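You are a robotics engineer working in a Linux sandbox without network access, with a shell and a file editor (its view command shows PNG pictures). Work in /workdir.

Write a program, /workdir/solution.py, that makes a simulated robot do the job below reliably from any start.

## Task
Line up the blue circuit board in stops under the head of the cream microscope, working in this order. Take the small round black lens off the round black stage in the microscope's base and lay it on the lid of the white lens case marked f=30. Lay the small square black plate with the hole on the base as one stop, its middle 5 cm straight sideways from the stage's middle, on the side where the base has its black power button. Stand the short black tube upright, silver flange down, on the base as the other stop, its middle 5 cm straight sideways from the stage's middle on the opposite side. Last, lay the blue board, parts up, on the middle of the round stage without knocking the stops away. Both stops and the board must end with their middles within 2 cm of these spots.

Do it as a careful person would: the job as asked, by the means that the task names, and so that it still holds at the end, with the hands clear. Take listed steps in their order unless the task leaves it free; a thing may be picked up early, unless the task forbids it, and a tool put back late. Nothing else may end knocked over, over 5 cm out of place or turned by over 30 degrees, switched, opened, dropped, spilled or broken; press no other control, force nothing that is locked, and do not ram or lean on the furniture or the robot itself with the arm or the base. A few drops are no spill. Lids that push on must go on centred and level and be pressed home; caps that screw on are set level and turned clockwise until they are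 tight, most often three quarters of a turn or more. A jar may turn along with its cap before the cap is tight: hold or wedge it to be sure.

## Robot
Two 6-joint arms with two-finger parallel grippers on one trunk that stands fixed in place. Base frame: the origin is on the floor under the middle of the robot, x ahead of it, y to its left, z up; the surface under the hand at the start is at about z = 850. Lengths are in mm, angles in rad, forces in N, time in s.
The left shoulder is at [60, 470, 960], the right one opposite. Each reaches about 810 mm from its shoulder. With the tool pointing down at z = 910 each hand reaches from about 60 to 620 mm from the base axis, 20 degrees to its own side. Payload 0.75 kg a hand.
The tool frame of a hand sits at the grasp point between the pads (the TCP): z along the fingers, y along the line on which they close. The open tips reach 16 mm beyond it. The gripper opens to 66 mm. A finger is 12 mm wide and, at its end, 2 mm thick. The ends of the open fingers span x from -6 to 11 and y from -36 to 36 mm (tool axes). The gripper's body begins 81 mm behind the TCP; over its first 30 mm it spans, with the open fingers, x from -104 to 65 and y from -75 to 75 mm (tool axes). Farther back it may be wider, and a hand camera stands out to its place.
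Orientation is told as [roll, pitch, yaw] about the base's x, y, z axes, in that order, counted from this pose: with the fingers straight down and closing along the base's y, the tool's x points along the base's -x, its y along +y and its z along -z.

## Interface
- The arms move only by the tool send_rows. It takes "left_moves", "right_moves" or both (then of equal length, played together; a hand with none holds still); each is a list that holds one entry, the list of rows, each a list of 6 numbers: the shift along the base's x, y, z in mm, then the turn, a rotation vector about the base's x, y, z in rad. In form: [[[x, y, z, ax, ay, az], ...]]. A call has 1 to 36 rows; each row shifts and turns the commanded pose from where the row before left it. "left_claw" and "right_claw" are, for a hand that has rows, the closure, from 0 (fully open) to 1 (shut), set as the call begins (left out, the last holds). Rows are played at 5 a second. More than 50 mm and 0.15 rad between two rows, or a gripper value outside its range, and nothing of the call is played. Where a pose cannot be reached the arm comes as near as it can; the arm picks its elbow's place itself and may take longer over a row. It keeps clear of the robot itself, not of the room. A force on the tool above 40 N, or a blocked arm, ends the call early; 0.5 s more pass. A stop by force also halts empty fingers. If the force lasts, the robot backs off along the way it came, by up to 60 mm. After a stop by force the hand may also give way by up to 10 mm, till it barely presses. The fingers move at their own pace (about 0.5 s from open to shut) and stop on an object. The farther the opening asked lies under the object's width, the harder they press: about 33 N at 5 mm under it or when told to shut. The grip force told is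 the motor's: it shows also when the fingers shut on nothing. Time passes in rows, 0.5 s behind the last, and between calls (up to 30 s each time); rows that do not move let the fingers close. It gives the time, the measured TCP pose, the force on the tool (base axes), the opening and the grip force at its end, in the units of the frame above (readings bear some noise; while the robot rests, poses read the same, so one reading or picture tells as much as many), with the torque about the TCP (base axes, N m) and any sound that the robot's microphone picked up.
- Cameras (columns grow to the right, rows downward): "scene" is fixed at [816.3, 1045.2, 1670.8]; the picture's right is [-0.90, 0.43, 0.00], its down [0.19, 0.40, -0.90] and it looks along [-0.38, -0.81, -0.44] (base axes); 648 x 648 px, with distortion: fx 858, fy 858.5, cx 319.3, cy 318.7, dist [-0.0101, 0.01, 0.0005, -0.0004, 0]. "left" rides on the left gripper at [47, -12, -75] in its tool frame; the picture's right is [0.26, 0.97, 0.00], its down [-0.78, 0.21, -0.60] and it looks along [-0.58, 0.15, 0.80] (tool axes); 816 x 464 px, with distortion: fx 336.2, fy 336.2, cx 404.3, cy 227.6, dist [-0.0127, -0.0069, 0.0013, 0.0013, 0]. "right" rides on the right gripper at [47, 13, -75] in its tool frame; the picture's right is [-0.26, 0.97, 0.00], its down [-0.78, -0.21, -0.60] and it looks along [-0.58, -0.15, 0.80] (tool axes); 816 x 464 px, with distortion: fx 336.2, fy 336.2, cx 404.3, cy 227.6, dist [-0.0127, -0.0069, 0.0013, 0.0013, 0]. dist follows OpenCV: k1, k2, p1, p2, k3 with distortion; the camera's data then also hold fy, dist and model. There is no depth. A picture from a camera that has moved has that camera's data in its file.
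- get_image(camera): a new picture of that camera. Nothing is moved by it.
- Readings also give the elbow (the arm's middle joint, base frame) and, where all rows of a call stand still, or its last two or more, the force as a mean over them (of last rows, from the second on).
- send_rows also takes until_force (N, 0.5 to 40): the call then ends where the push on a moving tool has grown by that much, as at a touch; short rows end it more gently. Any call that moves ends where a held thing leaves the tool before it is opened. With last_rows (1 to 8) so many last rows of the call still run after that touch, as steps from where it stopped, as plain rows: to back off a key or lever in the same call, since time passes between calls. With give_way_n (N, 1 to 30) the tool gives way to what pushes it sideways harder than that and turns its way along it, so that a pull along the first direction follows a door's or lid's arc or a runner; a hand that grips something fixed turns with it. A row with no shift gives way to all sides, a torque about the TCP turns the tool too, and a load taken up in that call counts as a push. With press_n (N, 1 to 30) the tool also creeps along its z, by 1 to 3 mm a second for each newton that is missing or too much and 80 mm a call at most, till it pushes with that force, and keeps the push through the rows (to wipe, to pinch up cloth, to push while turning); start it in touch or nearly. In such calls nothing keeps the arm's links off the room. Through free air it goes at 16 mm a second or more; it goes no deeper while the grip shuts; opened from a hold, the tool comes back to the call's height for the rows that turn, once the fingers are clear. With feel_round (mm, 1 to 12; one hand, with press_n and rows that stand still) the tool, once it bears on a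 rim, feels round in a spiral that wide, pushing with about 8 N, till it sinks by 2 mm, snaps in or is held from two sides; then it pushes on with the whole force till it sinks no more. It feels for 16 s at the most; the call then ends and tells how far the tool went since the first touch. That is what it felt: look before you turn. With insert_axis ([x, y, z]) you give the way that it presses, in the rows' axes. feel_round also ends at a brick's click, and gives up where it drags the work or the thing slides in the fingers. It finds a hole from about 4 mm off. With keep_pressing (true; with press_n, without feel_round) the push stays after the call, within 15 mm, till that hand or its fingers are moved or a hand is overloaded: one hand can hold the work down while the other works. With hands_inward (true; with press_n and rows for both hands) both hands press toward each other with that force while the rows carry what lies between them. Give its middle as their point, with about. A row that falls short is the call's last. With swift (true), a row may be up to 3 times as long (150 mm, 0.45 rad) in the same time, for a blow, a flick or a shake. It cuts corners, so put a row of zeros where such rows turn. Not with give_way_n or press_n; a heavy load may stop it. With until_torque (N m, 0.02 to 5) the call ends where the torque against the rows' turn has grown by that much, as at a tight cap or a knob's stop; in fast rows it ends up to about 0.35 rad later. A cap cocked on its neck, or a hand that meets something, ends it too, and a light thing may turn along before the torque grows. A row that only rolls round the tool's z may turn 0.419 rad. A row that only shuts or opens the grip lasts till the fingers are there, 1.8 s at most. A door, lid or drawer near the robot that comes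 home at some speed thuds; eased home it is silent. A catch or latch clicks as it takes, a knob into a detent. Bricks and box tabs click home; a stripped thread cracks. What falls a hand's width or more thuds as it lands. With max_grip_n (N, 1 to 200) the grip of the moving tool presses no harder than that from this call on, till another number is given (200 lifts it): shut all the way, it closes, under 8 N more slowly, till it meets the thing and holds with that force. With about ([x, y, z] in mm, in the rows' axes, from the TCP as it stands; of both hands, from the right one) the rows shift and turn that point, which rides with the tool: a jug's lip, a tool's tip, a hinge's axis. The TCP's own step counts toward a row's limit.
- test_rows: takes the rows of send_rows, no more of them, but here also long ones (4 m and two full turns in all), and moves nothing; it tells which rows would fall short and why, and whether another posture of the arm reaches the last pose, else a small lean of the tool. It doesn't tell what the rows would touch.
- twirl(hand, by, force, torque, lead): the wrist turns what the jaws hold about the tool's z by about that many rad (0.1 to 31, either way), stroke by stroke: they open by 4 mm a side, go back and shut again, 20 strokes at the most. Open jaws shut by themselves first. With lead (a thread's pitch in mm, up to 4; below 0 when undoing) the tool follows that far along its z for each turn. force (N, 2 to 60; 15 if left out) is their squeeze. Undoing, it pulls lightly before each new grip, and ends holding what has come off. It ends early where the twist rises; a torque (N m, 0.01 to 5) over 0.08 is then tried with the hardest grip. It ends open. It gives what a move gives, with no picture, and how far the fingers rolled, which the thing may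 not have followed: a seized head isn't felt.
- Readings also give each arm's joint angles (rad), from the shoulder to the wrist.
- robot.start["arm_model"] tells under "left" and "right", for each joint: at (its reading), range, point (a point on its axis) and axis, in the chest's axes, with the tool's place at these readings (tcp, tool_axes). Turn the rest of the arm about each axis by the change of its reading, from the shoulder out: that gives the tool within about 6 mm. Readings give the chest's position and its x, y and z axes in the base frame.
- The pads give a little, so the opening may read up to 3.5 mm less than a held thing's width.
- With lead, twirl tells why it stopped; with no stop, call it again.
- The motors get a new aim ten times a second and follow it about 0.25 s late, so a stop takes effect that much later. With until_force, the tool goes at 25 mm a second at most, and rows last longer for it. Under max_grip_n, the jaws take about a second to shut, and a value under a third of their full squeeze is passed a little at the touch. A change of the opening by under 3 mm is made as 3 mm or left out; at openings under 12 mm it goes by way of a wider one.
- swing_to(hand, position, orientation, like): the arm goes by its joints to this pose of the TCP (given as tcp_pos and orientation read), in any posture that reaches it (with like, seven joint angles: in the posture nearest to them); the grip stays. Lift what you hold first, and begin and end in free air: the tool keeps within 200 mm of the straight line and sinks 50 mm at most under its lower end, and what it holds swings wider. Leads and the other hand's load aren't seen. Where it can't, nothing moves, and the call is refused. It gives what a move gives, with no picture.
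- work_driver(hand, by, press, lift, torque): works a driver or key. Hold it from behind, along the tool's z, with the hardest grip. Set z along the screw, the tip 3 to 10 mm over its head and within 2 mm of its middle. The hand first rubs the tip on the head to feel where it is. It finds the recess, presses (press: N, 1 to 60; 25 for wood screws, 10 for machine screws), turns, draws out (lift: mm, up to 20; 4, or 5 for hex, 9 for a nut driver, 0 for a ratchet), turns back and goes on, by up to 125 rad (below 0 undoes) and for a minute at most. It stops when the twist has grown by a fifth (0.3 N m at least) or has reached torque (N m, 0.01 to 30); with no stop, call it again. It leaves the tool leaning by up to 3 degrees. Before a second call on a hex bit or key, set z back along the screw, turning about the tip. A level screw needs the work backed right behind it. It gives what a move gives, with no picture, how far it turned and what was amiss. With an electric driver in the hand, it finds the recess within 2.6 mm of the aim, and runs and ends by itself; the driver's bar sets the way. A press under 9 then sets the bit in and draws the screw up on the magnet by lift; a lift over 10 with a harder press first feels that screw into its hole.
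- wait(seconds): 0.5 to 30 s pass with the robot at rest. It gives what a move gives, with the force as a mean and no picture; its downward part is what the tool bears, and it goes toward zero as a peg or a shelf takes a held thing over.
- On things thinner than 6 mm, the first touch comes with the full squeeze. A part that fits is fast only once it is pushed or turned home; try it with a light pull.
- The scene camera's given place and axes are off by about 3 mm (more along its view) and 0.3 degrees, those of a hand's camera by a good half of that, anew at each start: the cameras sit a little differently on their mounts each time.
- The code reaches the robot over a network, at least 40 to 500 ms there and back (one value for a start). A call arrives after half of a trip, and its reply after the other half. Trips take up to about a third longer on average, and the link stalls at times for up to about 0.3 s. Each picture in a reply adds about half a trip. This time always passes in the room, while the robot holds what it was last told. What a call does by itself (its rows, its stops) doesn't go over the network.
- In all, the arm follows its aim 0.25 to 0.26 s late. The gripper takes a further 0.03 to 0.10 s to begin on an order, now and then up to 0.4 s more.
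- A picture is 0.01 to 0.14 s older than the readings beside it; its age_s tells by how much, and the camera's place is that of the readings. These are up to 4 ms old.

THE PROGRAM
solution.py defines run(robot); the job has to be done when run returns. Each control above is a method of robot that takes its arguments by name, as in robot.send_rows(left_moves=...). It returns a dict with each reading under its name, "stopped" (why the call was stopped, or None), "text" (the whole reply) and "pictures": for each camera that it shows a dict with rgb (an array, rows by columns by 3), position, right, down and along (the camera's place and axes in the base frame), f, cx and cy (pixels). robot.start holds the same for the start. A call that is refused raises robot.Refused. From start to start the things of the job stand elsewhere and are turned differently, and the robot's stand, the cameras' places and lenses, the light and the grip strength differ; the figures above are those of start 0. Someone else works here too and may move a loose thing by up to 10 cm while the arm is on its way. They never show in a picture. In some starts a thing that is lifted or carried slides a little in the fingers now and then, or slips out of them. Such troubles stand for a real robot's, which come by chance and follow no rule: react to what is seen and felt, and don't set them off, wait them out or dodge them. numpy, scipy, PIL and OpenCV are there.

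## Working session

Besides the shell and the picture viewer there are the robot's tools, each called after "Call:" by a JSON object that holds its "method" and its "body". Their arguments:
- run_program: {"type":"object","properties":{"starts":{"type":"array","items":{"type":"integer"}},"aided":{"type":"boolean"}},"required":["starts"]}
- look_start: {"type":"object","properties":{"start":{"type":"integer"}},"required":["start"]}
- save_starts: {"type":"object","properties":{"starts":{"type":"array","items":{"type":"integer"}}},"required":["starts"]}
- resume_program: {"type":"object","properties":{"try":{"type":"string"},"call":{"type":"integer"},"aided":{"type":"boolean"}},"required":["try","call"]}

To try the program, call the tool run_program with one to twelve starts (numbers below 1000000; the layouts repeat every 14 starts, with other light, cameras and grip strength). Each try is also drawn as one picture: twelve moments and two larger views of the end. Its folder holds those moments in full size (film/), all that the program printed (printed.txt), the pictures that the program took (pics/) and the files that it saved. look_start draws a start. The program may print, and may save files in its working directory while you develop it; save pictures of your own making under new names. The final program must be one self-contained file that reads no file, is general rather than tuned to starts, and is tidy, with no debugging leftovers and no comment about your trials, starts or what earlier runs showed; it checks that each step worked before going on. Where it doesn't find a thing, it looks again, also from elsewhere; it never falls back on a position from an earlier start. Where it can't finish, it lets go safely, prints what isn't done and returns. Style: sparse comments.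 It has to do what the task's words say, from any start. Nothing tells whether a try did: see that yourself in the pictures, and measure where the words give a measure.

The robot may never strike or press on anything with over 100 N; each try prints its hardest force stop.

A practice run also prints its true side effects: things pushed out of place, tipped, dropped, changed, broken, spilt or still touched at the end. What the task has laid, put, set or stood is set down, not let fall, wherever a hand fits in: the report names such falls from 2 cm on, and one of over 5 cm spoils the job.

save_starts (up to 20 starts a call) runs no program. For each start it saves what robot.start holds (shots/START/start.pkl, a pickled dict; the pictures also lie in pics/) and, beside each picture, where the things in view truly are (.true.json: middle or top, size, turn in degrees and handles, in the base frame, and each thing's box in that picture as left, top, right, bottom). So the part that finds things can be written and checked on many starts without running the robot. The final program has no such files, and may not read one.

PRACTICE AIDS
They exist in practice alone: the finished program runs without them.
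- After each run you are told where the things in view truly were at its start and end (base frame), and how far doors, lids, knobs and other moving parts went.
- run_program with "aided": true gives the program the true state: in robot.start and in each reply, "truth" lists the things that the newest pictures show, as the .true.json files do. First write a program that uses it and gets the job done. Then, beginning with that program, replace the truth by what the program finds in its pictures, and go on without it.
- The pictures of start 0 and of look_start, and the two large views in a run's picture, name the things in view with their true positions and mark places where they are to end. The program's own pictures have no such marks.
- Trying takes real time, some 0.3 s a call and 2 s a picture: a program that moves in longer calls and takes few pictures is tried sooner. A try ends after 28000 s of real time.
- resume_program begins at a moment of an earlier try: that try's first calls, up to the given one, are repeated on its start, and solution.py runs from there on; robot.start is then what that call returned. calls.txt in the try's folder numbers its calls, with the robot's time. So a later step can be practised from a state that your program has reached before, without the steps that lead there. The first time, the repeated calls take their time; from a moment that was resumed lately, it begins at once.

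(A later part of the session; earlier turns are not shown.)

Call:
{"method": "run_program", "body": {"starts": [140,141], "aided": true}}

```text
start 140: the program ran to its end; ended at 1130 s after 256 calls; force stops 0; side effects: post holder tipped; picture: runs/020_start140/film.png
truly, at the start (base frame, mm): mounted lens middle [550.0, -300.0, 918.0], turned 180.0 degrees; lens case middle [511.0, -108.0, 861.0], turned 86.0 degrees; cage plate middle [290.0, -236.0, 854.0], turned -12.0 degrees; microscope stage top [550.0, -300.0, 912.0], turned -90.0 degrees; post holder middle [319.0, -307.0, 869.0], turned -65.0 degrees; photodiode board middle [371.0, -537.0, 858.0], turned 180.0 degrees; microscope head middle [576.0, -300.0, 1120.0], slid to 23.8 (shut 0.0, open 24.0); microscope zoom knob middle [600.0, -253.0, 1110.0], turned to 0.0 degrees (shut 0.0, open 120.0); stereo microscope middle [580.0, -300.0, 1016.0], turned -90.0 degrees
truly, at the end (base frame, mm): mounted lens middle [550.0, -300.0, 918.0], turned 180.0 degrees; lens case middle [511.0, -108.0, 861.0], turned 86.0 degrees; cage plate middle [290.0, -236.0, 854.0], turned -12.0 degrees; microscope stage top [550.0, -300.0, 912.0], turned -90.0 degrees; post holder middle [379.0, -412.0, 869.0], turned 175.0 degrees; photodiode board middle [371.0, -537.0, 858.0], turned 180.0 degrees; microscope head middle [576.0, -300.0, 1120.0], slid to 23.8 (shut 0.0, open 24.0); microscope zoom knob middle [600.0, -253.0, 1110.0], turned to 0.0 degrees (shut 0.0, open 120.0)
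truly, parts that move: microscope head slides from 0 (shut) to 24 (open) mm: 23.8 at the start, 23.8 to 23.8 on the way, 23.8 at the end; microscope zoom knob turns from 0 (shut) to 120 (open) degrees: 0 at the start, 0 to 0 on the way, 0 at the end; microscope focus knob turns from 0 (shut) to 300 (open) degrees: 297.3 at the start, 297.3 to 297.3 on the way, 297.3 at the end; stereo microscope power button slides from 0 (shut) to 2 (open) mm: -0 at the start, -0 to -0 on the way, -0 at the end; fusion splicer power button slides from 0 (shut) to 2 (open) mm: -0 at the start, -0 to -0 on the way, -0 at the end; splicer wind cover turns from 0 (shut) to 100 (open) degrees: -0 at the start, -0 to -0 on the way, -0 at the end; sleeve oven lid turns from 0 (shut) to 100 (open) degrees: -0 at the start, -0 to -0 on the way, -0 at the end
 [-171. -112.  -43.]t95:0y-17 [-171. -112.  -43.]t95:153y93 [-171. -112.  -43.]t95:234y-9 [-171. -112.  -43.]t95:180y-17 => [-171. -112.  -43.]t95
 [-171. -112.  -43.]t95:99y-164 [-171. -112.  -43.]t95:0y-0 => [-171. -112.  -43.]t95
 [-171. -112.  -43.]t95:180y3 [-171. -112.  -43.]t95:126y-12 [-171. -112.  -43.]t95:261y165 [-171. -112.  -43.]t95:180y-167 [-171. -112.  -43.]t95:72y144 lost [-171. -112.  -43.]t95
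Not checked: the tube was set in its place but did not show there.
The lens is on its case and the board lies between the stops.
calls 256 looks 116 t 1130 cpu 533 miss 0 bad 16

start 141: the program ran to its end; ended at 667 s after 166 calls; force stops 0; side effects: post holder tipped; picture: runs/020_start141/film.png
truly, at the start (base frame, mm): mounted lens middle [600.0, -350.0, 918.0], turned 180.0 degrees; lens case middle [394.0, -130.0, 861.0], turned 35.0 degrees; cage plate middle [449.0, -302.0, 854.0], turned 24.0 degrees; microscope stage top [600.0, -350.0, 912.0], turned -90.0 degrees; post holder middle [520.0, -492.0, 869.0], turned -173.0 degrees; photodiode board middle [428.0, -569.0, 858.0], turned 180.0 degrees; stereo microscope power button middle [497.0, -280.0, 878.0], slid to -0.0 (shut 0.0, open 2.0); microscope head middle [626.0, -350.0, 1120.0], slid to 23.8 (shut 0.0, open 24.0); microscope zoom knob middle [650.0, -303.0, 1110.0], turned to 0.0 degrees (shut 0.0, open 120.0); stereo microscope middle [630.0, -350.0, 1016.0], turned -90.0 degrees; microscope focus knob middle [730.0, -388.0, 1000.0], turned to 297.3 degrees (shut 0.0, open 300.0); fibre holder middle [640.0, -610.0, 858.0], turned 180.0 degrees
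truly, at the end (base frame, mm): mounted lens middle [600.0, -350.0, 918.0], turned 180.0 degrees; lens case middle [394.0, -130.0, 861.0], turned 35.0 degrees; cage plate middle [449.0, -302.0, 854.0], turned 24.0 degrees; microscope stage top [600.0, -350.0, 912.0], turned -90.0 degrees; post holder middle [382.0, -243.0, 868.0], turned -165.0 degrees; photodiode board middle [428.0, -569.0, 858.0], turned 180.0 degrees; microscope head middle [626.0, -350.0, 1120.0], slid to 23.8 (shut 0.0, open 24.0); stereo microscope power button middle [497.0, -280.0, 878.0], slid to -0.0 (shut 0.0, open 2.0); microscope zoom knob middle [650.0, -303.0, 1110.0], turned to 0.0 degrees (shut 0.0, open 120.0)
truly, parts that move: stereo microscope power button slides from 0 (shut) to 2 (open) mm: -0 at the start, -0 to -0 on the way, -0 at the end; microscope head slides from 0 (shut) to 24 (open) mm: 23.8 at the start, 23.8 to 23.8 on the way, 23.8 at the end; microscope zoom knob turns from 0 (shut) to 120 (open) degrees: 0 at the start, 0 to 0 on the way, 0 at the end; microscope focus knob turns from 0 (shut) to 300 (open) degrees: 297.3 at the start, 297.3 to 297.3 on the way, 297.3 at the end; hand power meter power button slides from 0 (shut) to 2 (open) mm: -0 at the start, -0 to -0 on the way, -0 at the end; fusion splicer power button slides from 0 (shut) to 2 (open) mm: -0 at the start, -0 to -0 on the way, -0 at the end; splicer wind cover turns from 0 (shut) to 100 (open) degrees: -0 at the start, -0 to -0 on the way, -0 at the end; sleeve oven lid turns from 0 (shut) to 100 (open) degrees: -0 at the start, -0 to -0 on the way, -0 at the end
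 [-218.  107.  -44.]t96:0y-62 => [-218.  107.  -44.]t96
 [-218.  107.  -44.]t96:126y113 [-218.  107.  -44.]t96:261y-57 => [-218.  107.  -44.]t96
 [-218.  107.  -44.]t96:126y23 [-218.  107.  -44.]t96:234y-65 lost [-218.  107.  -44.]t96
Not checked: the tube was set in its place but did not show there.
The lens is on its case and the board lies between the stops.
calls 166 looks 71 t 667 cpu 288 miss 0 bad 10
```

```bash
cd /workdir && ls && wc -l src/*.py && cat mk.sh && ls runs | tail -30
```

```text
cr.py
dev.py
ed.py
ev.py
exp1.py
exp2.py
exp3.py
exp4.py
exp5.py
f1.py
f2.py
fake.py
g0.py
g1.py
g2.py
hook.py
k1.py
k2.py
k3.py
k4.py
k5.py
k6.py
kin0.py
lib.py
lk.py
m1.py
m10.py
m11.py
m2.py
m3.py
m4.py
m5.py
m6.py
m7.py
m8.py
m9.py
mk.sh
mont.py
old
p1.py
p2.py
p3.py
p4.py
p5.py
p6.py
p7.py
pics
probe_common.py
res.sh
runs
sh.py
shots
solution.py
src
start0
t1.py
t2.py
t3.py
t4.py
tab.py
v
vis0.py
  107 src/a_base.py
   85 src/b_kin.py
  106 src/c_room.py
   98 src/d_view.py
  120 src/e_fit.py
  137 src/f_find.py
   73 src/g_cal.py
  183 src/h_arm.py
  346 src/i_plan.py
  448 src/j_job.py
 1703 total
#!/bin/sh
cd /workdir && cat src/*.py > lib.py
case "$1" in
 dev) cat lib.py hook.py > solution.py;;
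 cheat) cat lib.py hook.py | sed 's/^CHEAT = False/CHEAT = True/' > solution.py;;
 final) cp lib.py solution.py;;
esac
013_start107
014_start106
014_start17
014_start3
014_start9
015_start112
015_start116
015_start117
015_start118
016_start140
016_start141
016_start142
016_start143
016_start144
016_start145
016_start146
016_start147
016_start148
016_start149
016_start150
016_start151
017_start144
018_start144
019_start106
019_start144
019_start148
019_start6
019_start9
020_start140
020_start141
```

```bash
cd /workdir && cat src/a_base.py src/c_room.py src/d_view.py
```

```text
"""Lines up the circuit board between two stops on the microscope's stage.

Lengths are in mm. The working frame has the base's axes and its origin in the middle of the stage.
The holes of the optical table tell where a hand's camera truly is: that corrects the arm's
readings and places the things, whose outlines are fitted to the pictures.
"""
from dataclasses import dataclass, replace
from functools import cached_property
from itertools import product

import cv2
import numpy as np
from scipy.ndimage import gaussian_filter1d
from scipy.optimize import least_squares
from scipy.sparse.csgraph import dijkstra
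from scipy.spatial import cKDTree
from scipy.spatial.transform import Rotation

TABLE = -62.0
STAGE_HEIGHT = 850.0 - TABLE
STAGE_RADIUS = 44.0
HOLE_PITCH = 25.0
OPEN = 66.0
UP = np.array([0.0, 0.0, 1.0])
NOTHING = np.zeros((0, 3))


class Trouble(Exception):
    """A step did not work; it may be tried again."""


# ---------------------------------------------------------------- geometry

def rotation(vector):
    return cv2.Rodrigues(np.asarray(vector, float))[0]


def rotvec(R):
    return Rotation.from_matrix(R).as_rotvec()


def about(axis, angle):
    angle = np.asarray(angle, float)
    i, j = (axis + 1) % 3, (axis + 2) % 3
    R = np.zeros(angle.shape + (3, 3))
    R[..., axis, axis] = 1
    R[..., i, i] = R[..., j, j] = np.cos(angle)
    R[..., j, i] = np.sin(angle)
    R[..., i, j] = -np.sin(angle)
    return R


def back(R):
    return np.swapaxes(R, -1, -2)


def squared_up(R):
    u, _, vt = np.linalg.svd(R)
    return u @ vt


def norm(vectors):
    return np.sqrt(np.sum(np.square(vectors), -1))


def wrap(value, period=2 * np.pi):
    return (value + period / 2) % period - period / 2


def heading(angle):
    return about(2, angle)[..., 0]


def lattice(*axes):
    return np.array(list(product(*axes)), float)


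class Solid:
    """A box whose edges along one axis are rounded; with the full radius, a cylinder."""

    def __init__(self, lo, hi, radius=0.0, axis=2):
        self.middle, self.half = np.add(hi, lo) / 2, np.subtract(hi, lo) / 2
        self.radius, self.axis = radius, axis
        a = np.radians(np.arange(0, 91, 18)) if radius else np.zeros(1)
        half = np.roll(self.half, 2 - axis)
        corner = np.c_[half[:2] + radius * (np.c_[np.cos(a), np.sin(a)] - 1), np.full(len(a), half[2])]
        points = (lattice(*[(1, -1)] * 3)[:, None] * corner).reshape(-1, 3)
        self.points = np.unique(np.roll(points, axis - 2, 1).round(3), axis=0) + self.middle

    def gap(self, points):
        u, v, w = (np.abs(points[..., k % 3] - self.middle[k % 3]) - self.half[k % 3]
                   for k in range(self.axis + 1, self.axis + 4))
        return corner_gap(corner_gap(u + self.radius, v + self.radius) - self.radius, w)


def corner_gap(a, b):
    return np.sqrt(np.maximum(a, 0) ** 2 + np.maximum(b, 0) ** 2) + np.minimum(np.maximum(a, b), 0)


def post(radius, bottom, top, x=0.0, y=0.0):
    return Solid((x - radius, y - radius, bottom), (x + radius, y + radius, top), radius)


def gap_to(solids, points):
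    return np.min([solid.gap(points) for solid in solids], 0)


# ---------------------------------------------------------------- the bench and the things

BASE = Solid((-102, -95, -80), (160, 95, 0))
FLOOR = [BASE, Solid((-2000, -2000, -500), (2000, 2000, TABLE))]
UPPER_WORKS = [post(23, 113, 170), Solid((-27, -37, 157), (100, 37, 253)), Solid((30, -52, 175), (70, 52, 220)),
               Solid((102, -48, 0), (155, 48, 272)), Solid((-40, -47, 240), (30, 47, 295)),
               Solid((-75, -52, 275), (-10, 52, 355))]
GEAR = [Solid((-108, -85, -50), (-100, 85, -18)), Solid((36, 100, -80), (125, 320, -32)),
        Solid((120, 100, -80), (400, 420, 10)), Solid((10, -400, -80), (70, -240, -44)),
        Solid((-35, -850, -80), (300, -495, 150)), Solid((190, -2000, 60), (600, 2000, 900))]
BENCH = Solid((-290, -900, -80), (130, 480, 80))


@dataclass(frozen=True, eq=False)
class Kind:
    """A thing's shape and grip for one way of resting. Kinds of the same name count as equal.

    The first solid is the body. Knobs have its colour too; what shows within all outlines of a window has not.
    """
    name: str
    colour: str
    solids: tuple
    period: float
    knobs: tuple = ()
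    windows: tuple = ()
    glossy_below: float = -1.0
    lean: tuple = (0.0, 0.0)
    grip_at: tuple = (0.0, 0.0, 0.0)
    grip_width: float = 0.0
    tip_gap: float = 0.0
    opening: float = OPEN
    squeeze: float = 200.0
    slide: float = 0.0
    swing: float = 0.0

    def __eq__(self, other):
        return self.name == other.name

    def __hash__(self):
        return hash(self.name)

    @property
    def fallen(self):
        return any(self.lean)

    @cached_property
    def points(self):
        return np.vstack([solid.points for solid in self.solids])

    @cached_property
    def rest(self):
        """The turn and the shift that bring the solids to rest over the origin."""
        pitch, spin = np.radians(self.lean)
        R = about(1, -pitch) @ about(2, spin)
        return R, -np.r_[R[:2] @ self.solids[0].middle, (self.points @ R[2]).min()]

    @property
    def middle(self):
        return self.rest[0] @ self.solids[0].middle + self.rest[1]


SCREW = Solid((18, -7, 21), (24.5, 7, 35), 7, axis=0)
CAN, SOCKET = post(6, 2, 15, x=25), post(4, 2, 8, x=-25)
CHIPS = [Solid((-12, 0, 2), (-1, 8, 3.6))] + [Solid((x - 1.5, -15, 2), (x + 1.5, -9, 3.3)) for x in (-11, -1, 9)]

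LENS = Kind("lens", "black", (post(14.5, 0, 13),), 0, windows=((post(12, 13, 13), post(11.5, 6, 6)),),
            grip_width=29, tip_gap=1.1, opening=52, squeeze=15)
CASE = Kind("lens case", "white", (Solid((-27.5, -27.5, 0), (27.5, 27.5, 21), 4),), np.pi / 2)
PLATE = Kind("plate", "black", (Solid((-20, -20, 0), (20, 20, 9), 4),), np.pi / 2,
             windows=((post(11.5, 0, 0), post(11.5, 9, 9)),), grip_width=40, tip_gap=0.7, opening=60, squeeze=15)
TUBE = Kind("tube", "black", (post(12.5, 6, 38), SCREW, post(15.5, 0, 6)), 2 * np.pi, knobs=(SCREW,), glossy_below=14,
            grip_width=25, tip_gap=10, opening=58, slide=12)
BOARD = Kind("board", "blue", (Solid((-35, -22.5, 0), (35, 22.5, 2)), CAN, SOCKET), 2 * np.pi,
             windows=tuple((part,) for part in (post(6, 14.5, 14.5, x=25), SOCKET, *CHIPS)),
             grip_at=(25, 0, 0), grip_width=12, tip_gap=3, opening=34, squeeze=11)
STAGE = Kind("stage", "black", (post(STAGE_RADIUS, 0, 0),), 0)

# A lying tube is taken by its flange, and the hand swings over to stand it up.
LYING_TUBE = replace(TUBE, glossy_below=-1, grip_at=(0, 0, 4), grip_width=31, tip_gap=8, opening=62, slide=0)
FALLEN = {TUBE: [replace(LYING_TUBE, lean=(96 if spin else 70, spin)) for spin in (0, *range(72, 289, 27))]}
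RIGHTED = {TUBE: replace(LYING_TUBE, tip_gap=1, swing=np.radians(-96))}


@dataclass(frozen=True, eq=False)
class Thing:
    """A thing where it is: the middle of its foot and its heading."""
    kind: Kind
    place: np.ndarray
    yaw: float = 0.0

    @property
    def on_table(self):
        return bool(self.place[2] < TABLE + 1)

    def world(self, points):
        turn, shift = self.kind.rest
        return (points @ turn.T + shift) @ about(2, self.yaw).T + self.place

    def points(self):
        return self.world(self.kind.points)

    def gap(self, points):
        turn, shift = self.kind.rest
        return gap_to(self.kind.solids, ((points - self.place) @ about(2, self.yaw) - shift) @ turn)


# ---------------------------------------------------------------- pictures

def sample(image, uv, outside=cv2.BORDER_REPLICATE):
    uv = np.asarray(uv, np.float32)
    flat = cv2.remap(image, uv.reshape(-1, uv.shape[-2], 2), None, cv2.INTER_LINEAR, borderMode=outside)
    return flat.reshape(uv.shape[:-1] + image.shape[2:])


class View:
    """A picture with its camera, and a mask of the pixels that nothing known hides."""

    def __init__(self, picture):
        self.rgb = np.asarray(picture["rgb"], np.float32)
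        self.shade = np.log(self.rgb.mean(2) + 8)
        red, _, blue = np.moveaxis(np.log(cv2.GaussianBlur(self.rgb, (0, 0), 0.8) + 8), 2, 0)
        glare = np.maximum(self.shade - np.log(205), 0)
        self.unlike = {"black": self.shade / 0.55, "blue": (red - blue + glare) / 0.27,
                       "white": (1.4 * red - 2 * blue + 4 * np.maximum(blue - red, 0)) / 0.3}
        self.place = np.array(picture["position"], float) - STAGE_HEIGHT * UP
        self.axes = squared_up(np.array([picture[k] for k in ("right", "down", "along")], float).T)
        self.focus = np.array([picture["f"], picture.get("fy", picture["f"])], float)
        self.centre = np.array([picture["cx"], picture["cy"]], float)
        self.distortion = np.array(picture.get("dist", np.zeros(5)), float)
        self.free = np.ones(self.shade.shape, np.float32)

    def pixels(self, local):
        z = np.maximum(local[..., 2], 1e-3)
        x, y = local[..., 0] / z, local[..., 1] / z
        k1, k2, p1, p2, k3 = self.distortion
        r = np.minimum(x * x + y * y, 2.5)
        g = 1 + r * (k1 + r * (k2 + r * k3))
        a, b = np.clip(x, -1.6, 1.6), np.clip(y, -1.6, 1.6)
        u = x * g + 2 * p1 * a * b + p2 * (r + 2 * a * a)
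        v = y * g + p1 * (r + 2 * b * b) + 2 * p2 * a * b
        return np.clip(np.stack([u, v], -1) * self.focus + self.centre, -2e4, 2e4)

    def project(self, points):
        return self.pixels((points - self.place) @ self.axes)

    def hide(self, mask, local, margin):
        """Clears from the mask the convex body with these corners (camera axes)."""
        front, behind = local[local[:, 2] > 8], local[local[:, 2] <= 8]
        if len(front):
            cut = (front[:, None, 2:] - 8) / (front[:, None, 2:] - behind[:, 2:])
            crossings = (front[:, None] + cut * (behind - front[:, None])).reshape(-1, 3)
            hull = cv2.convexHull(self.pixels(np.vstack([front, crossings])).round().astype(np.int32))
            cv2.fillConvexPoly(mask, hull, 0)
            cv2.polylines(mask, [hull], True, 0, 2 * margin + 1)

    def hide_hand(self, mount, width, load=NOTHING):
        place, axes = mount
        for body in (*finger_points(width), load):
            self.hide(self.free, (body - place) @ axes, 5)
        for s in (1, -1):
            carriage = lattice((-24, 21), s * (width / 2 + np.array([5, 32])), (-46, -70))
            self.hide(self.free, (carriage - place) @ axes, 5)

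    def clear_of(self, bodies):
        mask = self.free.copy()
        for points in bodies:
            self.hide(mask, (points - self.place) @ self.axes, 2)
        return mask

    def shows(self, uv, mask=None):
        return sample(self.free if mask is None else mask, uv, cv2.BORDER_CONSTANT) > 0.9

    def plan(self, xs, ys, z):
        """The pixels of a level plane's points."""
        X, Y = np.meshgrid(xs, ys, indexing="ij")
        return self.project(np.stack([X, Y, np.full(X.shape, z)], -1))


def peaks(image, size, least):
    i, j = np.nonzero((image == cv2.dilate(image, np.ones((size, size), np.uint8))) & (image > least))
    order = np.argsort(-image[i, j])
    return i[order], j[order]


def spot_stage(view, xs, ys):
    """Places with a dark disc of the stage's size on a light ground, as (score, place), the best first."""
    step, pad = xs[1] - xs[0], int(75 / (xs[1] - xs[0]))
    uv = view.plan(*(a[0] + step * np.arange(-pad, len(a) + pad) for a in (xs, ys)), 0.0)
    flat, seen = cv2.GaussianBlur(sample(view.shade, uv), (0, 0), 0.8), view.shows(uv)
    light, dark = np.where(seen, flat, 0), np.where(seen, flat, 9)

    def at(image, radius, angle):
        i, j = (pad + radius / step * heading(angle)[:2]).round().astype(int)
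        return image[i:i + len(xs), j:j + len(ys)]

    score = np.zeros((len(xs), len(ys)), np.float32)
    for a in np.arange(32) * np.pi / 16:
        near, far = at(light, 50, a), at(light, 72, a)
        rim, inner = at(dark, 38, a), at(dark, 27, a)
        contrast = np.minimum(near, far) - np.maximum(rim, inner) - np.abs(near - far) - 0.5 * np.abs(rim - inner)
        score += np.clip(contrast / 0.6, 0, 1) / 32
    return [(score[i, j], np.array([xs[i], ys[j], 0.0])) for i, j in zip(*peaks(score, 21, 0.2))]
```

```bash
cd /workdir && cat src/e_fit.py src/f_find.py
```

```text
def find_edges(image, uv, normals, reach):
    """Where the image rises most steeply along each normal, and by how much."""
    steps = np.arange(-reach - 3, reach + 3.1, 0.25)
    profile = sample(image, uv[:, None] + steps[:, None] * normals[:, None])
    slope = 10 * gaussian_filter1d(profile, 4, axis=1, order=1)
    best = np.argmax(slope * (np.abs(steps) <= reach) * (1 - 0.3 * (steps / reach) ** 2), 1)
    return uv + steps[best, None] * normals, slope[np.arange(len(uv)), best]


def fit_fingers(view, side, width):
    """The camera's place in tool axes, from the edges of the open fingers; None if they do not stand out."""
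    place, axes = camera_mount(side)
    corners = np.array([[16.79, 18.76, -25], [9.06, -0.29, 15.58], [-0.44, -0.89, 13.89], [-14.52, 3.02, -25]])
    corners[:, 1] += width / 2
    at = np.r_[np.linspace(0.1, 0.95, 14), 1.3, 1.5, 1.7, np.linspace(2.08, 2.9, 14)]
    one, ahead = (np.stack([np.interp(t, range(4), c) for c in corners.T], 1) for t in (at, at + 0.01))
    points, ahead = (np.vstack([a, a * [1, -1, 1]]) for a in (one, ahead))
    image, shift = view.rgb.mean(2) ** 0.7, np.zeros(3)

    def pixels(shift, points=points):
        return view.pixels((points - place - shift) @ axes)

    for reach in (22, 10, 5, 3):
        along = pixels(shift, ahead) - pixels(shift)
        normals = along[:, ::-1] * [-1, 1] / norm(along)[:, None] * np.repeat([1, -1], len(at))[:, None]
        edges, rise = find_edges(image, pixels(shift), normals, reach)
        fit = least_squares(lambda s: np.r_[(rise > 3) * np.sum((pixels(s) - edges) * normals, 1), s / 5],
                            shift, loss="cauchy", f_scale=0.7)
        shift = fit.x
    agree = ((rise > 3) & (np.abs(fit.fun[:-3]) < 1.2)).reshape(2, -1)
    return place + shift if min(agree[:, :14].mean(1).min(), agree[:, 17:].mean(1).min()) > 0.4 else None


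def find_holes(view):
    """The table's holes, where the view as it stands would place them."""
    height = view.place[2] - TABLE
    middle, half = view.place + view.axes[:, 2] * height, np.clip(1.3 * height, 160, 300)
    xs, ys = (np.arange(c - half, c + half) for c in middle[:2])
    uv = view.plan(xs, ys, TABLE)
    flat = sample(view.shade, uv)
    core = cv2.GaussianBlur(flat, (0, 0), 1.5)
    ring = (7 * heading(np.arange(10) * np.pi / 5)[:, :2]).round().astype(int)
    rim = np.min([np.roll(core, step, (0, 1)) for step in ring], 0)
    seen = cv2.erode(view.shows(uv).astype(np.uint8), np.ones((9, 9), np.uint8), borderValue=0)
    blob = cv2.GaussianBlur(flat, (0, 0), 4) - core
    i, j = peaks(blob, 9, 0)
    keep = (rim[i, j] - core[i, j] > 0.1) & (seen[i, j] > 0)
    i, j = i[keep], j[keep]

    def vertex(before, after):
        return (after - before) / (2 * (2 * blob[i, j] - before - after) + 1e-9)

    return np.c_[xs[i] + vertex(blob[i - 1, j], blob[i + 1, j]), ys[j] + vertex(blob[i, j - 1], blob[i, j + 1])]


def number_holes(holes):
    """The largest patch of neighbouring holes: their indices, and their rows and columns."""
    tree = cKDTree(holes)
    steps = np.array([(1, 0), (0, 1), (-1, 0), (0, -1)])
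    gaps, near = tree.query(holes[:, None] + HOLE_PITCH * steps)
    best, used = {}, set()
    for seed in np.argsort(gaps.sum(1))[:40]:
        if seed in used or np.sort(gaps[seed])[2] > 8:
            continue
        sides = [k if gaps[seed, k] < gaps[seed, k + 2] else k + 2 for k in (0, 1)]
        basis = {seed: np.array([(holes[near[seed, k]] - holes[seed]) * steps[k].sum() for k in sides])}
        number, queue = {seed: np.zeros(2)}, [seed]
        for a in queue:
            miss, found = tree.query(holes[a] + steps @ basis[a])
            for k, b in enumerate(found):
                if miss[k] < 3.5 and b not in number:
                    number[b], basis[b] = number[a] + steps[k], basis[a].copy()
                    basis[b][k % 2] = (basis[a][k % 2] + (holes[b] - holes[a]) * steps[k].sum()) / 2
                    queue.append(b)
        used |= set(number)
        best = max(best, number, key=len)
    return np.array(list(best), int), np.array(list(best.values()))


@dataclass
class GridFit:
    """A camera's axes and height, its place counted from some hole, and the covariance of the six."""
    axes: np.ndarray
    place: np.ndarray
    spread: np.ndarray


def fit_grid(view):
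    """Turns and shifts the camera until the table's holes lie on a square grid."""
    holes = find_holes(view)
    if len(holes) < 12:
        return None
    which, number = number_holes(holes)
    if len(which) < 10 or np.ptp(number, axis=0).min() < 2:
        return None
    rays = (np.c_[holes, np.full(len(holes), TABLE)] - view.place) @ view.axes
    axes, place = view.axes, view.place - np.r_[np.mean(holes[which] - HOLE_PITCH * number, 0), 0]

    def landed(change):
        d, o = rays @ (rotation(change[3:]) @ axes).T, place + change[:3]
        return o[:2] + d[:, :2] * (TABLE - o[2]) / np.minimum(d[:, 2:], -1e-3)

    for n in range(12):
        at = landed(np.zeros(6))
        if n >= 5:
            which = np.nonzero(norm(wrap(at, HOLE_PITCH)) < 3)[0]
            number = np.round(at[which] / HOLE_PITCH)
            if len(which) < 10:
                return None
        miss = at[which] - HOLE_PITCH * number
        weight = np.repeat(1 / np.sqrt(1 + norm(miss) ** 2 / (16 if n < 3 else 1.5)), 2)
        J = np.stack([(landed(1e-4 * e) - at)[which].ravel() / 1e-4 * weight for e in np.eye(6)], 1)
        change = np.linalg.lstsq(J, -miss.ravel() * weight, rcond=None)[0]
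        axes, place = rotation(change[3:]) @ axes, place + change[:3]
    rms = np.sqrt(np.mean(miss ** 2))
    if rms > 1.0 or norm(rotvec(axes @ view.axes.T)) > 0.2 or abs(place[2] - view.place[2]) > 35:
        return None
    return GridFit(axes, place, np.linalg.pinv(J.T @ J) * (2 * max(rms, 0.4)) ** 2)


def hull_of(view, points):
    """The corners of a convex body's outline, in space and in the picture."""
    uv = view.project(points).astype(np.float32)
    order = cv2.convexHull(uv, returnPoints=False)[:, 0]
    return points[order], uv[order]


def depth_inside(uv, hull):
    sides = np.roll(hull, -1, 0) - hull
    inward = sides[:, ::-1] * [-1, 1] / np.maximum(norm(sides), 1e-6)[:, None]
    return np.sum((uv[:, None] - hull) * inward, -1).min(1)


def trace(view, corners, hull):
    """Points 3 mm apart along an outline, with their pixels and the outward normals there."""
    closed, sides = np.vstack([corners, corners[:1]]), np.roll(hull, -1, 0) - hull
    run = np.r_[0, np.cumsum(norm(sides))]
    spacing = max(3 * view.focus[0] / norm(corners.mean(0) - view.place), run[-1] / 200)
    at = np.arange(spacing / 2, max(run[-1], spacing), spacing)
    side = np.minimum(np.searchsorted(run, at) - 1, len(sides) - 1)
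    points = np.stack([np.interp(at, run, c) for c in closed.T], 1)
    return points, view.project(points), sides[side, ::-1] * [1, -1] / np.maximum(norm(sides[side]), 1e-6)[:, None]


def outline(view, thing):
    """Where the thing's own colour ends in the view: points in space, pixels, normals, and which are of details."""
    kind, parts = thing.kind, []
    for solids, sign in [((kind.solids[0], *kind.knobs), 1)] + [(window, -1) for window in kind.windows]:
        shapes = [hull_of(view, thing.world(solid.points)) for solid in solids]
        for shape in shapes:
            points, uv, normals = trace(view, *shape)
            keep = points[:, 2] > thing.place[2] + kind.glossy_below
            for other in shapes:
                if other is not shape:
                    keep &= sign * depth_inside(uv, other[1]) < -0.5 * sign
            parts.append((points[keep], uv[keep], sign * normals[keep], np.full(keep.sum(), len(parts) > 0)))
    whole = [np.concatenate(a) for a in zip(*parts)]
    return whole if len(whole[0]) else (thing.place[None], np.full((1, 2), -1e3), np.eye(1, 2), np.zeros(1, bool))


def edge_support(view, image, mask, uv, normals, span):
    """How well each outline point parts the thing's colour from its ground (-0.5 to 1), and whether it shows."""
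    outer, inner = uv + span * normals, uv - span * normals
    seen = view.shows(outer, mask) & view.shows(inner, mask)
    return np.clip(sample(image, outer) - sample(image, inner), -0.5, 1) * seen, seen


def blobs(view, image, mask, kind, middle, reach):
    """Places near the middle where a patch of the kind's size has its colour, the most marked first."""
    size = np.sqrt(np.prod(kind.solids[0].half[:2]))
    xs, ys = (np.arange(c - reach - 2 * size, c + reach + 2 * size, 3.0) for c in middle[:2])
    uv = view.plan(xs, ys, middle[2] + kind.middle[2])
    flat, seen = sample(image, uv), view.shows(uv, mask).astype(np.float32)
    (inner, share), (outer, all_share) = ((cv2.GaussianBlur(flat * seen, (0, 0), s), cv2.GaussianBlur(seen, (0, 0), s))
                                          for s in (size / 5, size / 2))
    contrast = np.where(share > 0.4, outer / (all_share + 1e-6) - inner / (share + 1e-6), 0)
    places = np.array([(xs[i], ys[j], middle[2]) for i, j in zip(*peaks(contrast, 7, 0.12))]).reshape(-1, 3)
    return places[(norm(places - middle) < reach + 8) & (BENCH.gap(places) < 25)]


def match(view, image, mask, kind, near):
    """The place and heading at which the outline has the most support, by trying those round a guess."""
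    scale = view.focus[0] / norm(near - view.place)
    shifts = lattice(*[np.arange(-15, 16, 3.0)] * 2, [0])
    moved = view.project(near + shifts + kind.middle) - view.project(near + kind.middle)
    best = -np.inf, None
    for yaw in np.arange(0, max(kind.period, 0.1), np.pi / 12):
        _, uv, normals, _ = outline(view, Thing(kind, near, yaw))
        support, seen = edge_support(view, image, mask, uv + moved[:, None], normals, max(3 * scale, 2))
        total = (support - 0.4 * seen).sum(1)
        if total.max() > best[0]:
            best = total.max(), Thing(kind, near + shifts[total.argmax()], yaw)
    return best[1]


def refine(view, image, mask, thing):
    scale = view.focus[0] / norm(thing.place - view.place)
    for reach in (5, 3, 2):
        points, uv, normals, _ = outline(view, thing)
        edges, rise = find_edges(image, uv, normals, max(reach * scale, 1.5))
        weight = np.clip(rise, 0, 1) * edge_support(view, image, mask, uv, normals, 2)[1]
        lever = points - thing.place

        def misfit(change):
            moved = view.project(thing.place + [change[0], change[1], 0] + lever @ about(2, change[2]).T)
            return np.r_[weight * np.sum((moved - edges) * normals, 1) / scale, change / [20, 20, 0.5]]

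        dx, dy, turn = least_squares(misfit, np.zeros(3), loss="cauchy", f_scale=0.7).x
        thing = replace(thing, place=thing.place + [dx, dy, 0], yaw=thing.yaw + turn * bool(thing.kind.period))
    return thing


def likeness(view, image, mask, thing):
    """From 0 to 1: how surely the picture shows the thing there, both its body and its details."""
    scale = view.focus[0] / norm(thing.place - view.place)
    _, uv, normals, detail = outline(view, thing)
    support, seen = edge_support(view, image, mask, uv, normals, max(1.3 * scale, 1.8))
    if seen.mean() < 0.35 or (seen & ~detail).sum() < 6:
        return 0.0
    body = details = support[seen & ~detail].mean()
    if thing.kind.knobs or thing.kind.windows:
        details = (support[detail].sum() + body) / (seen[detail].sum() + 2)
    spread = np.linalg.eigvalsh(normals[seen].T @ normals[seen] / len(normals))[0]
    return (0.7 * min(body, details) + 0.3 * max(body, details)) * min(1, 0.65 + 0.5 * seen.mean(), spread / 0.12)


def best_of(options):
    return max(options, key=lambda option: option[0], default=(0.0, None))


def fit(view, mask, kind, near):
    """The best match (likeness, thing) close to a guessed place."""
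    image = view.unlike[kind.colour]
    options = [refine(view, image, mask, match(view, image, mask, kind, near))]
    if kind.period > np.pi:
        turned = (replace(options[0], yaw=options[0].yaw + k * np.pi / 8) for k in range(2, 15))
        options.append(refine(view, image, mask, best_of((likeness(view, image, mask, t), t) for t in turned)[1]))
    return best_of((likeness(view, image, mask, thing), thing) for thing in options)


def locate(view, mask, kind, middle, reach):
    """The matches (likeness, thing) for a kind that stands level with the middle and within reach of it."""
    guesses = list(blobs(view, view.unlike[kind.colour], mask, kind, middle, reach)[:3 if reach < 150 else 6])
    if reach < 100:
        guesses = [middle] + [guess for guess in guesses if norm(guess - middle) > 9]
    matches = [fit(view, mask, kind, guess) for guess in guesses]
    return [(sure, thing) for sure, thing in matches if norm(thing.place - middle) < reach]


def recognise(view, mask, thing):
    """The best match close to where the thing is thought to be; its heading counts on from the one it had."""
    image = view.unlike[thing.kind.colour]
    kept, (sure, fresh) = refine(view, image, mask, thing), fit(view, mask, thing.kind, thing.place)
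    fresh = replace(fresh, yaw=thing.yaw + wrap(fresh.yaw - thing.yaw, thing.kind.period or 1e-6))
    return best_of([(likeness(view, image, mask, kept), kept), (sure - 0.05, fresh)])
```

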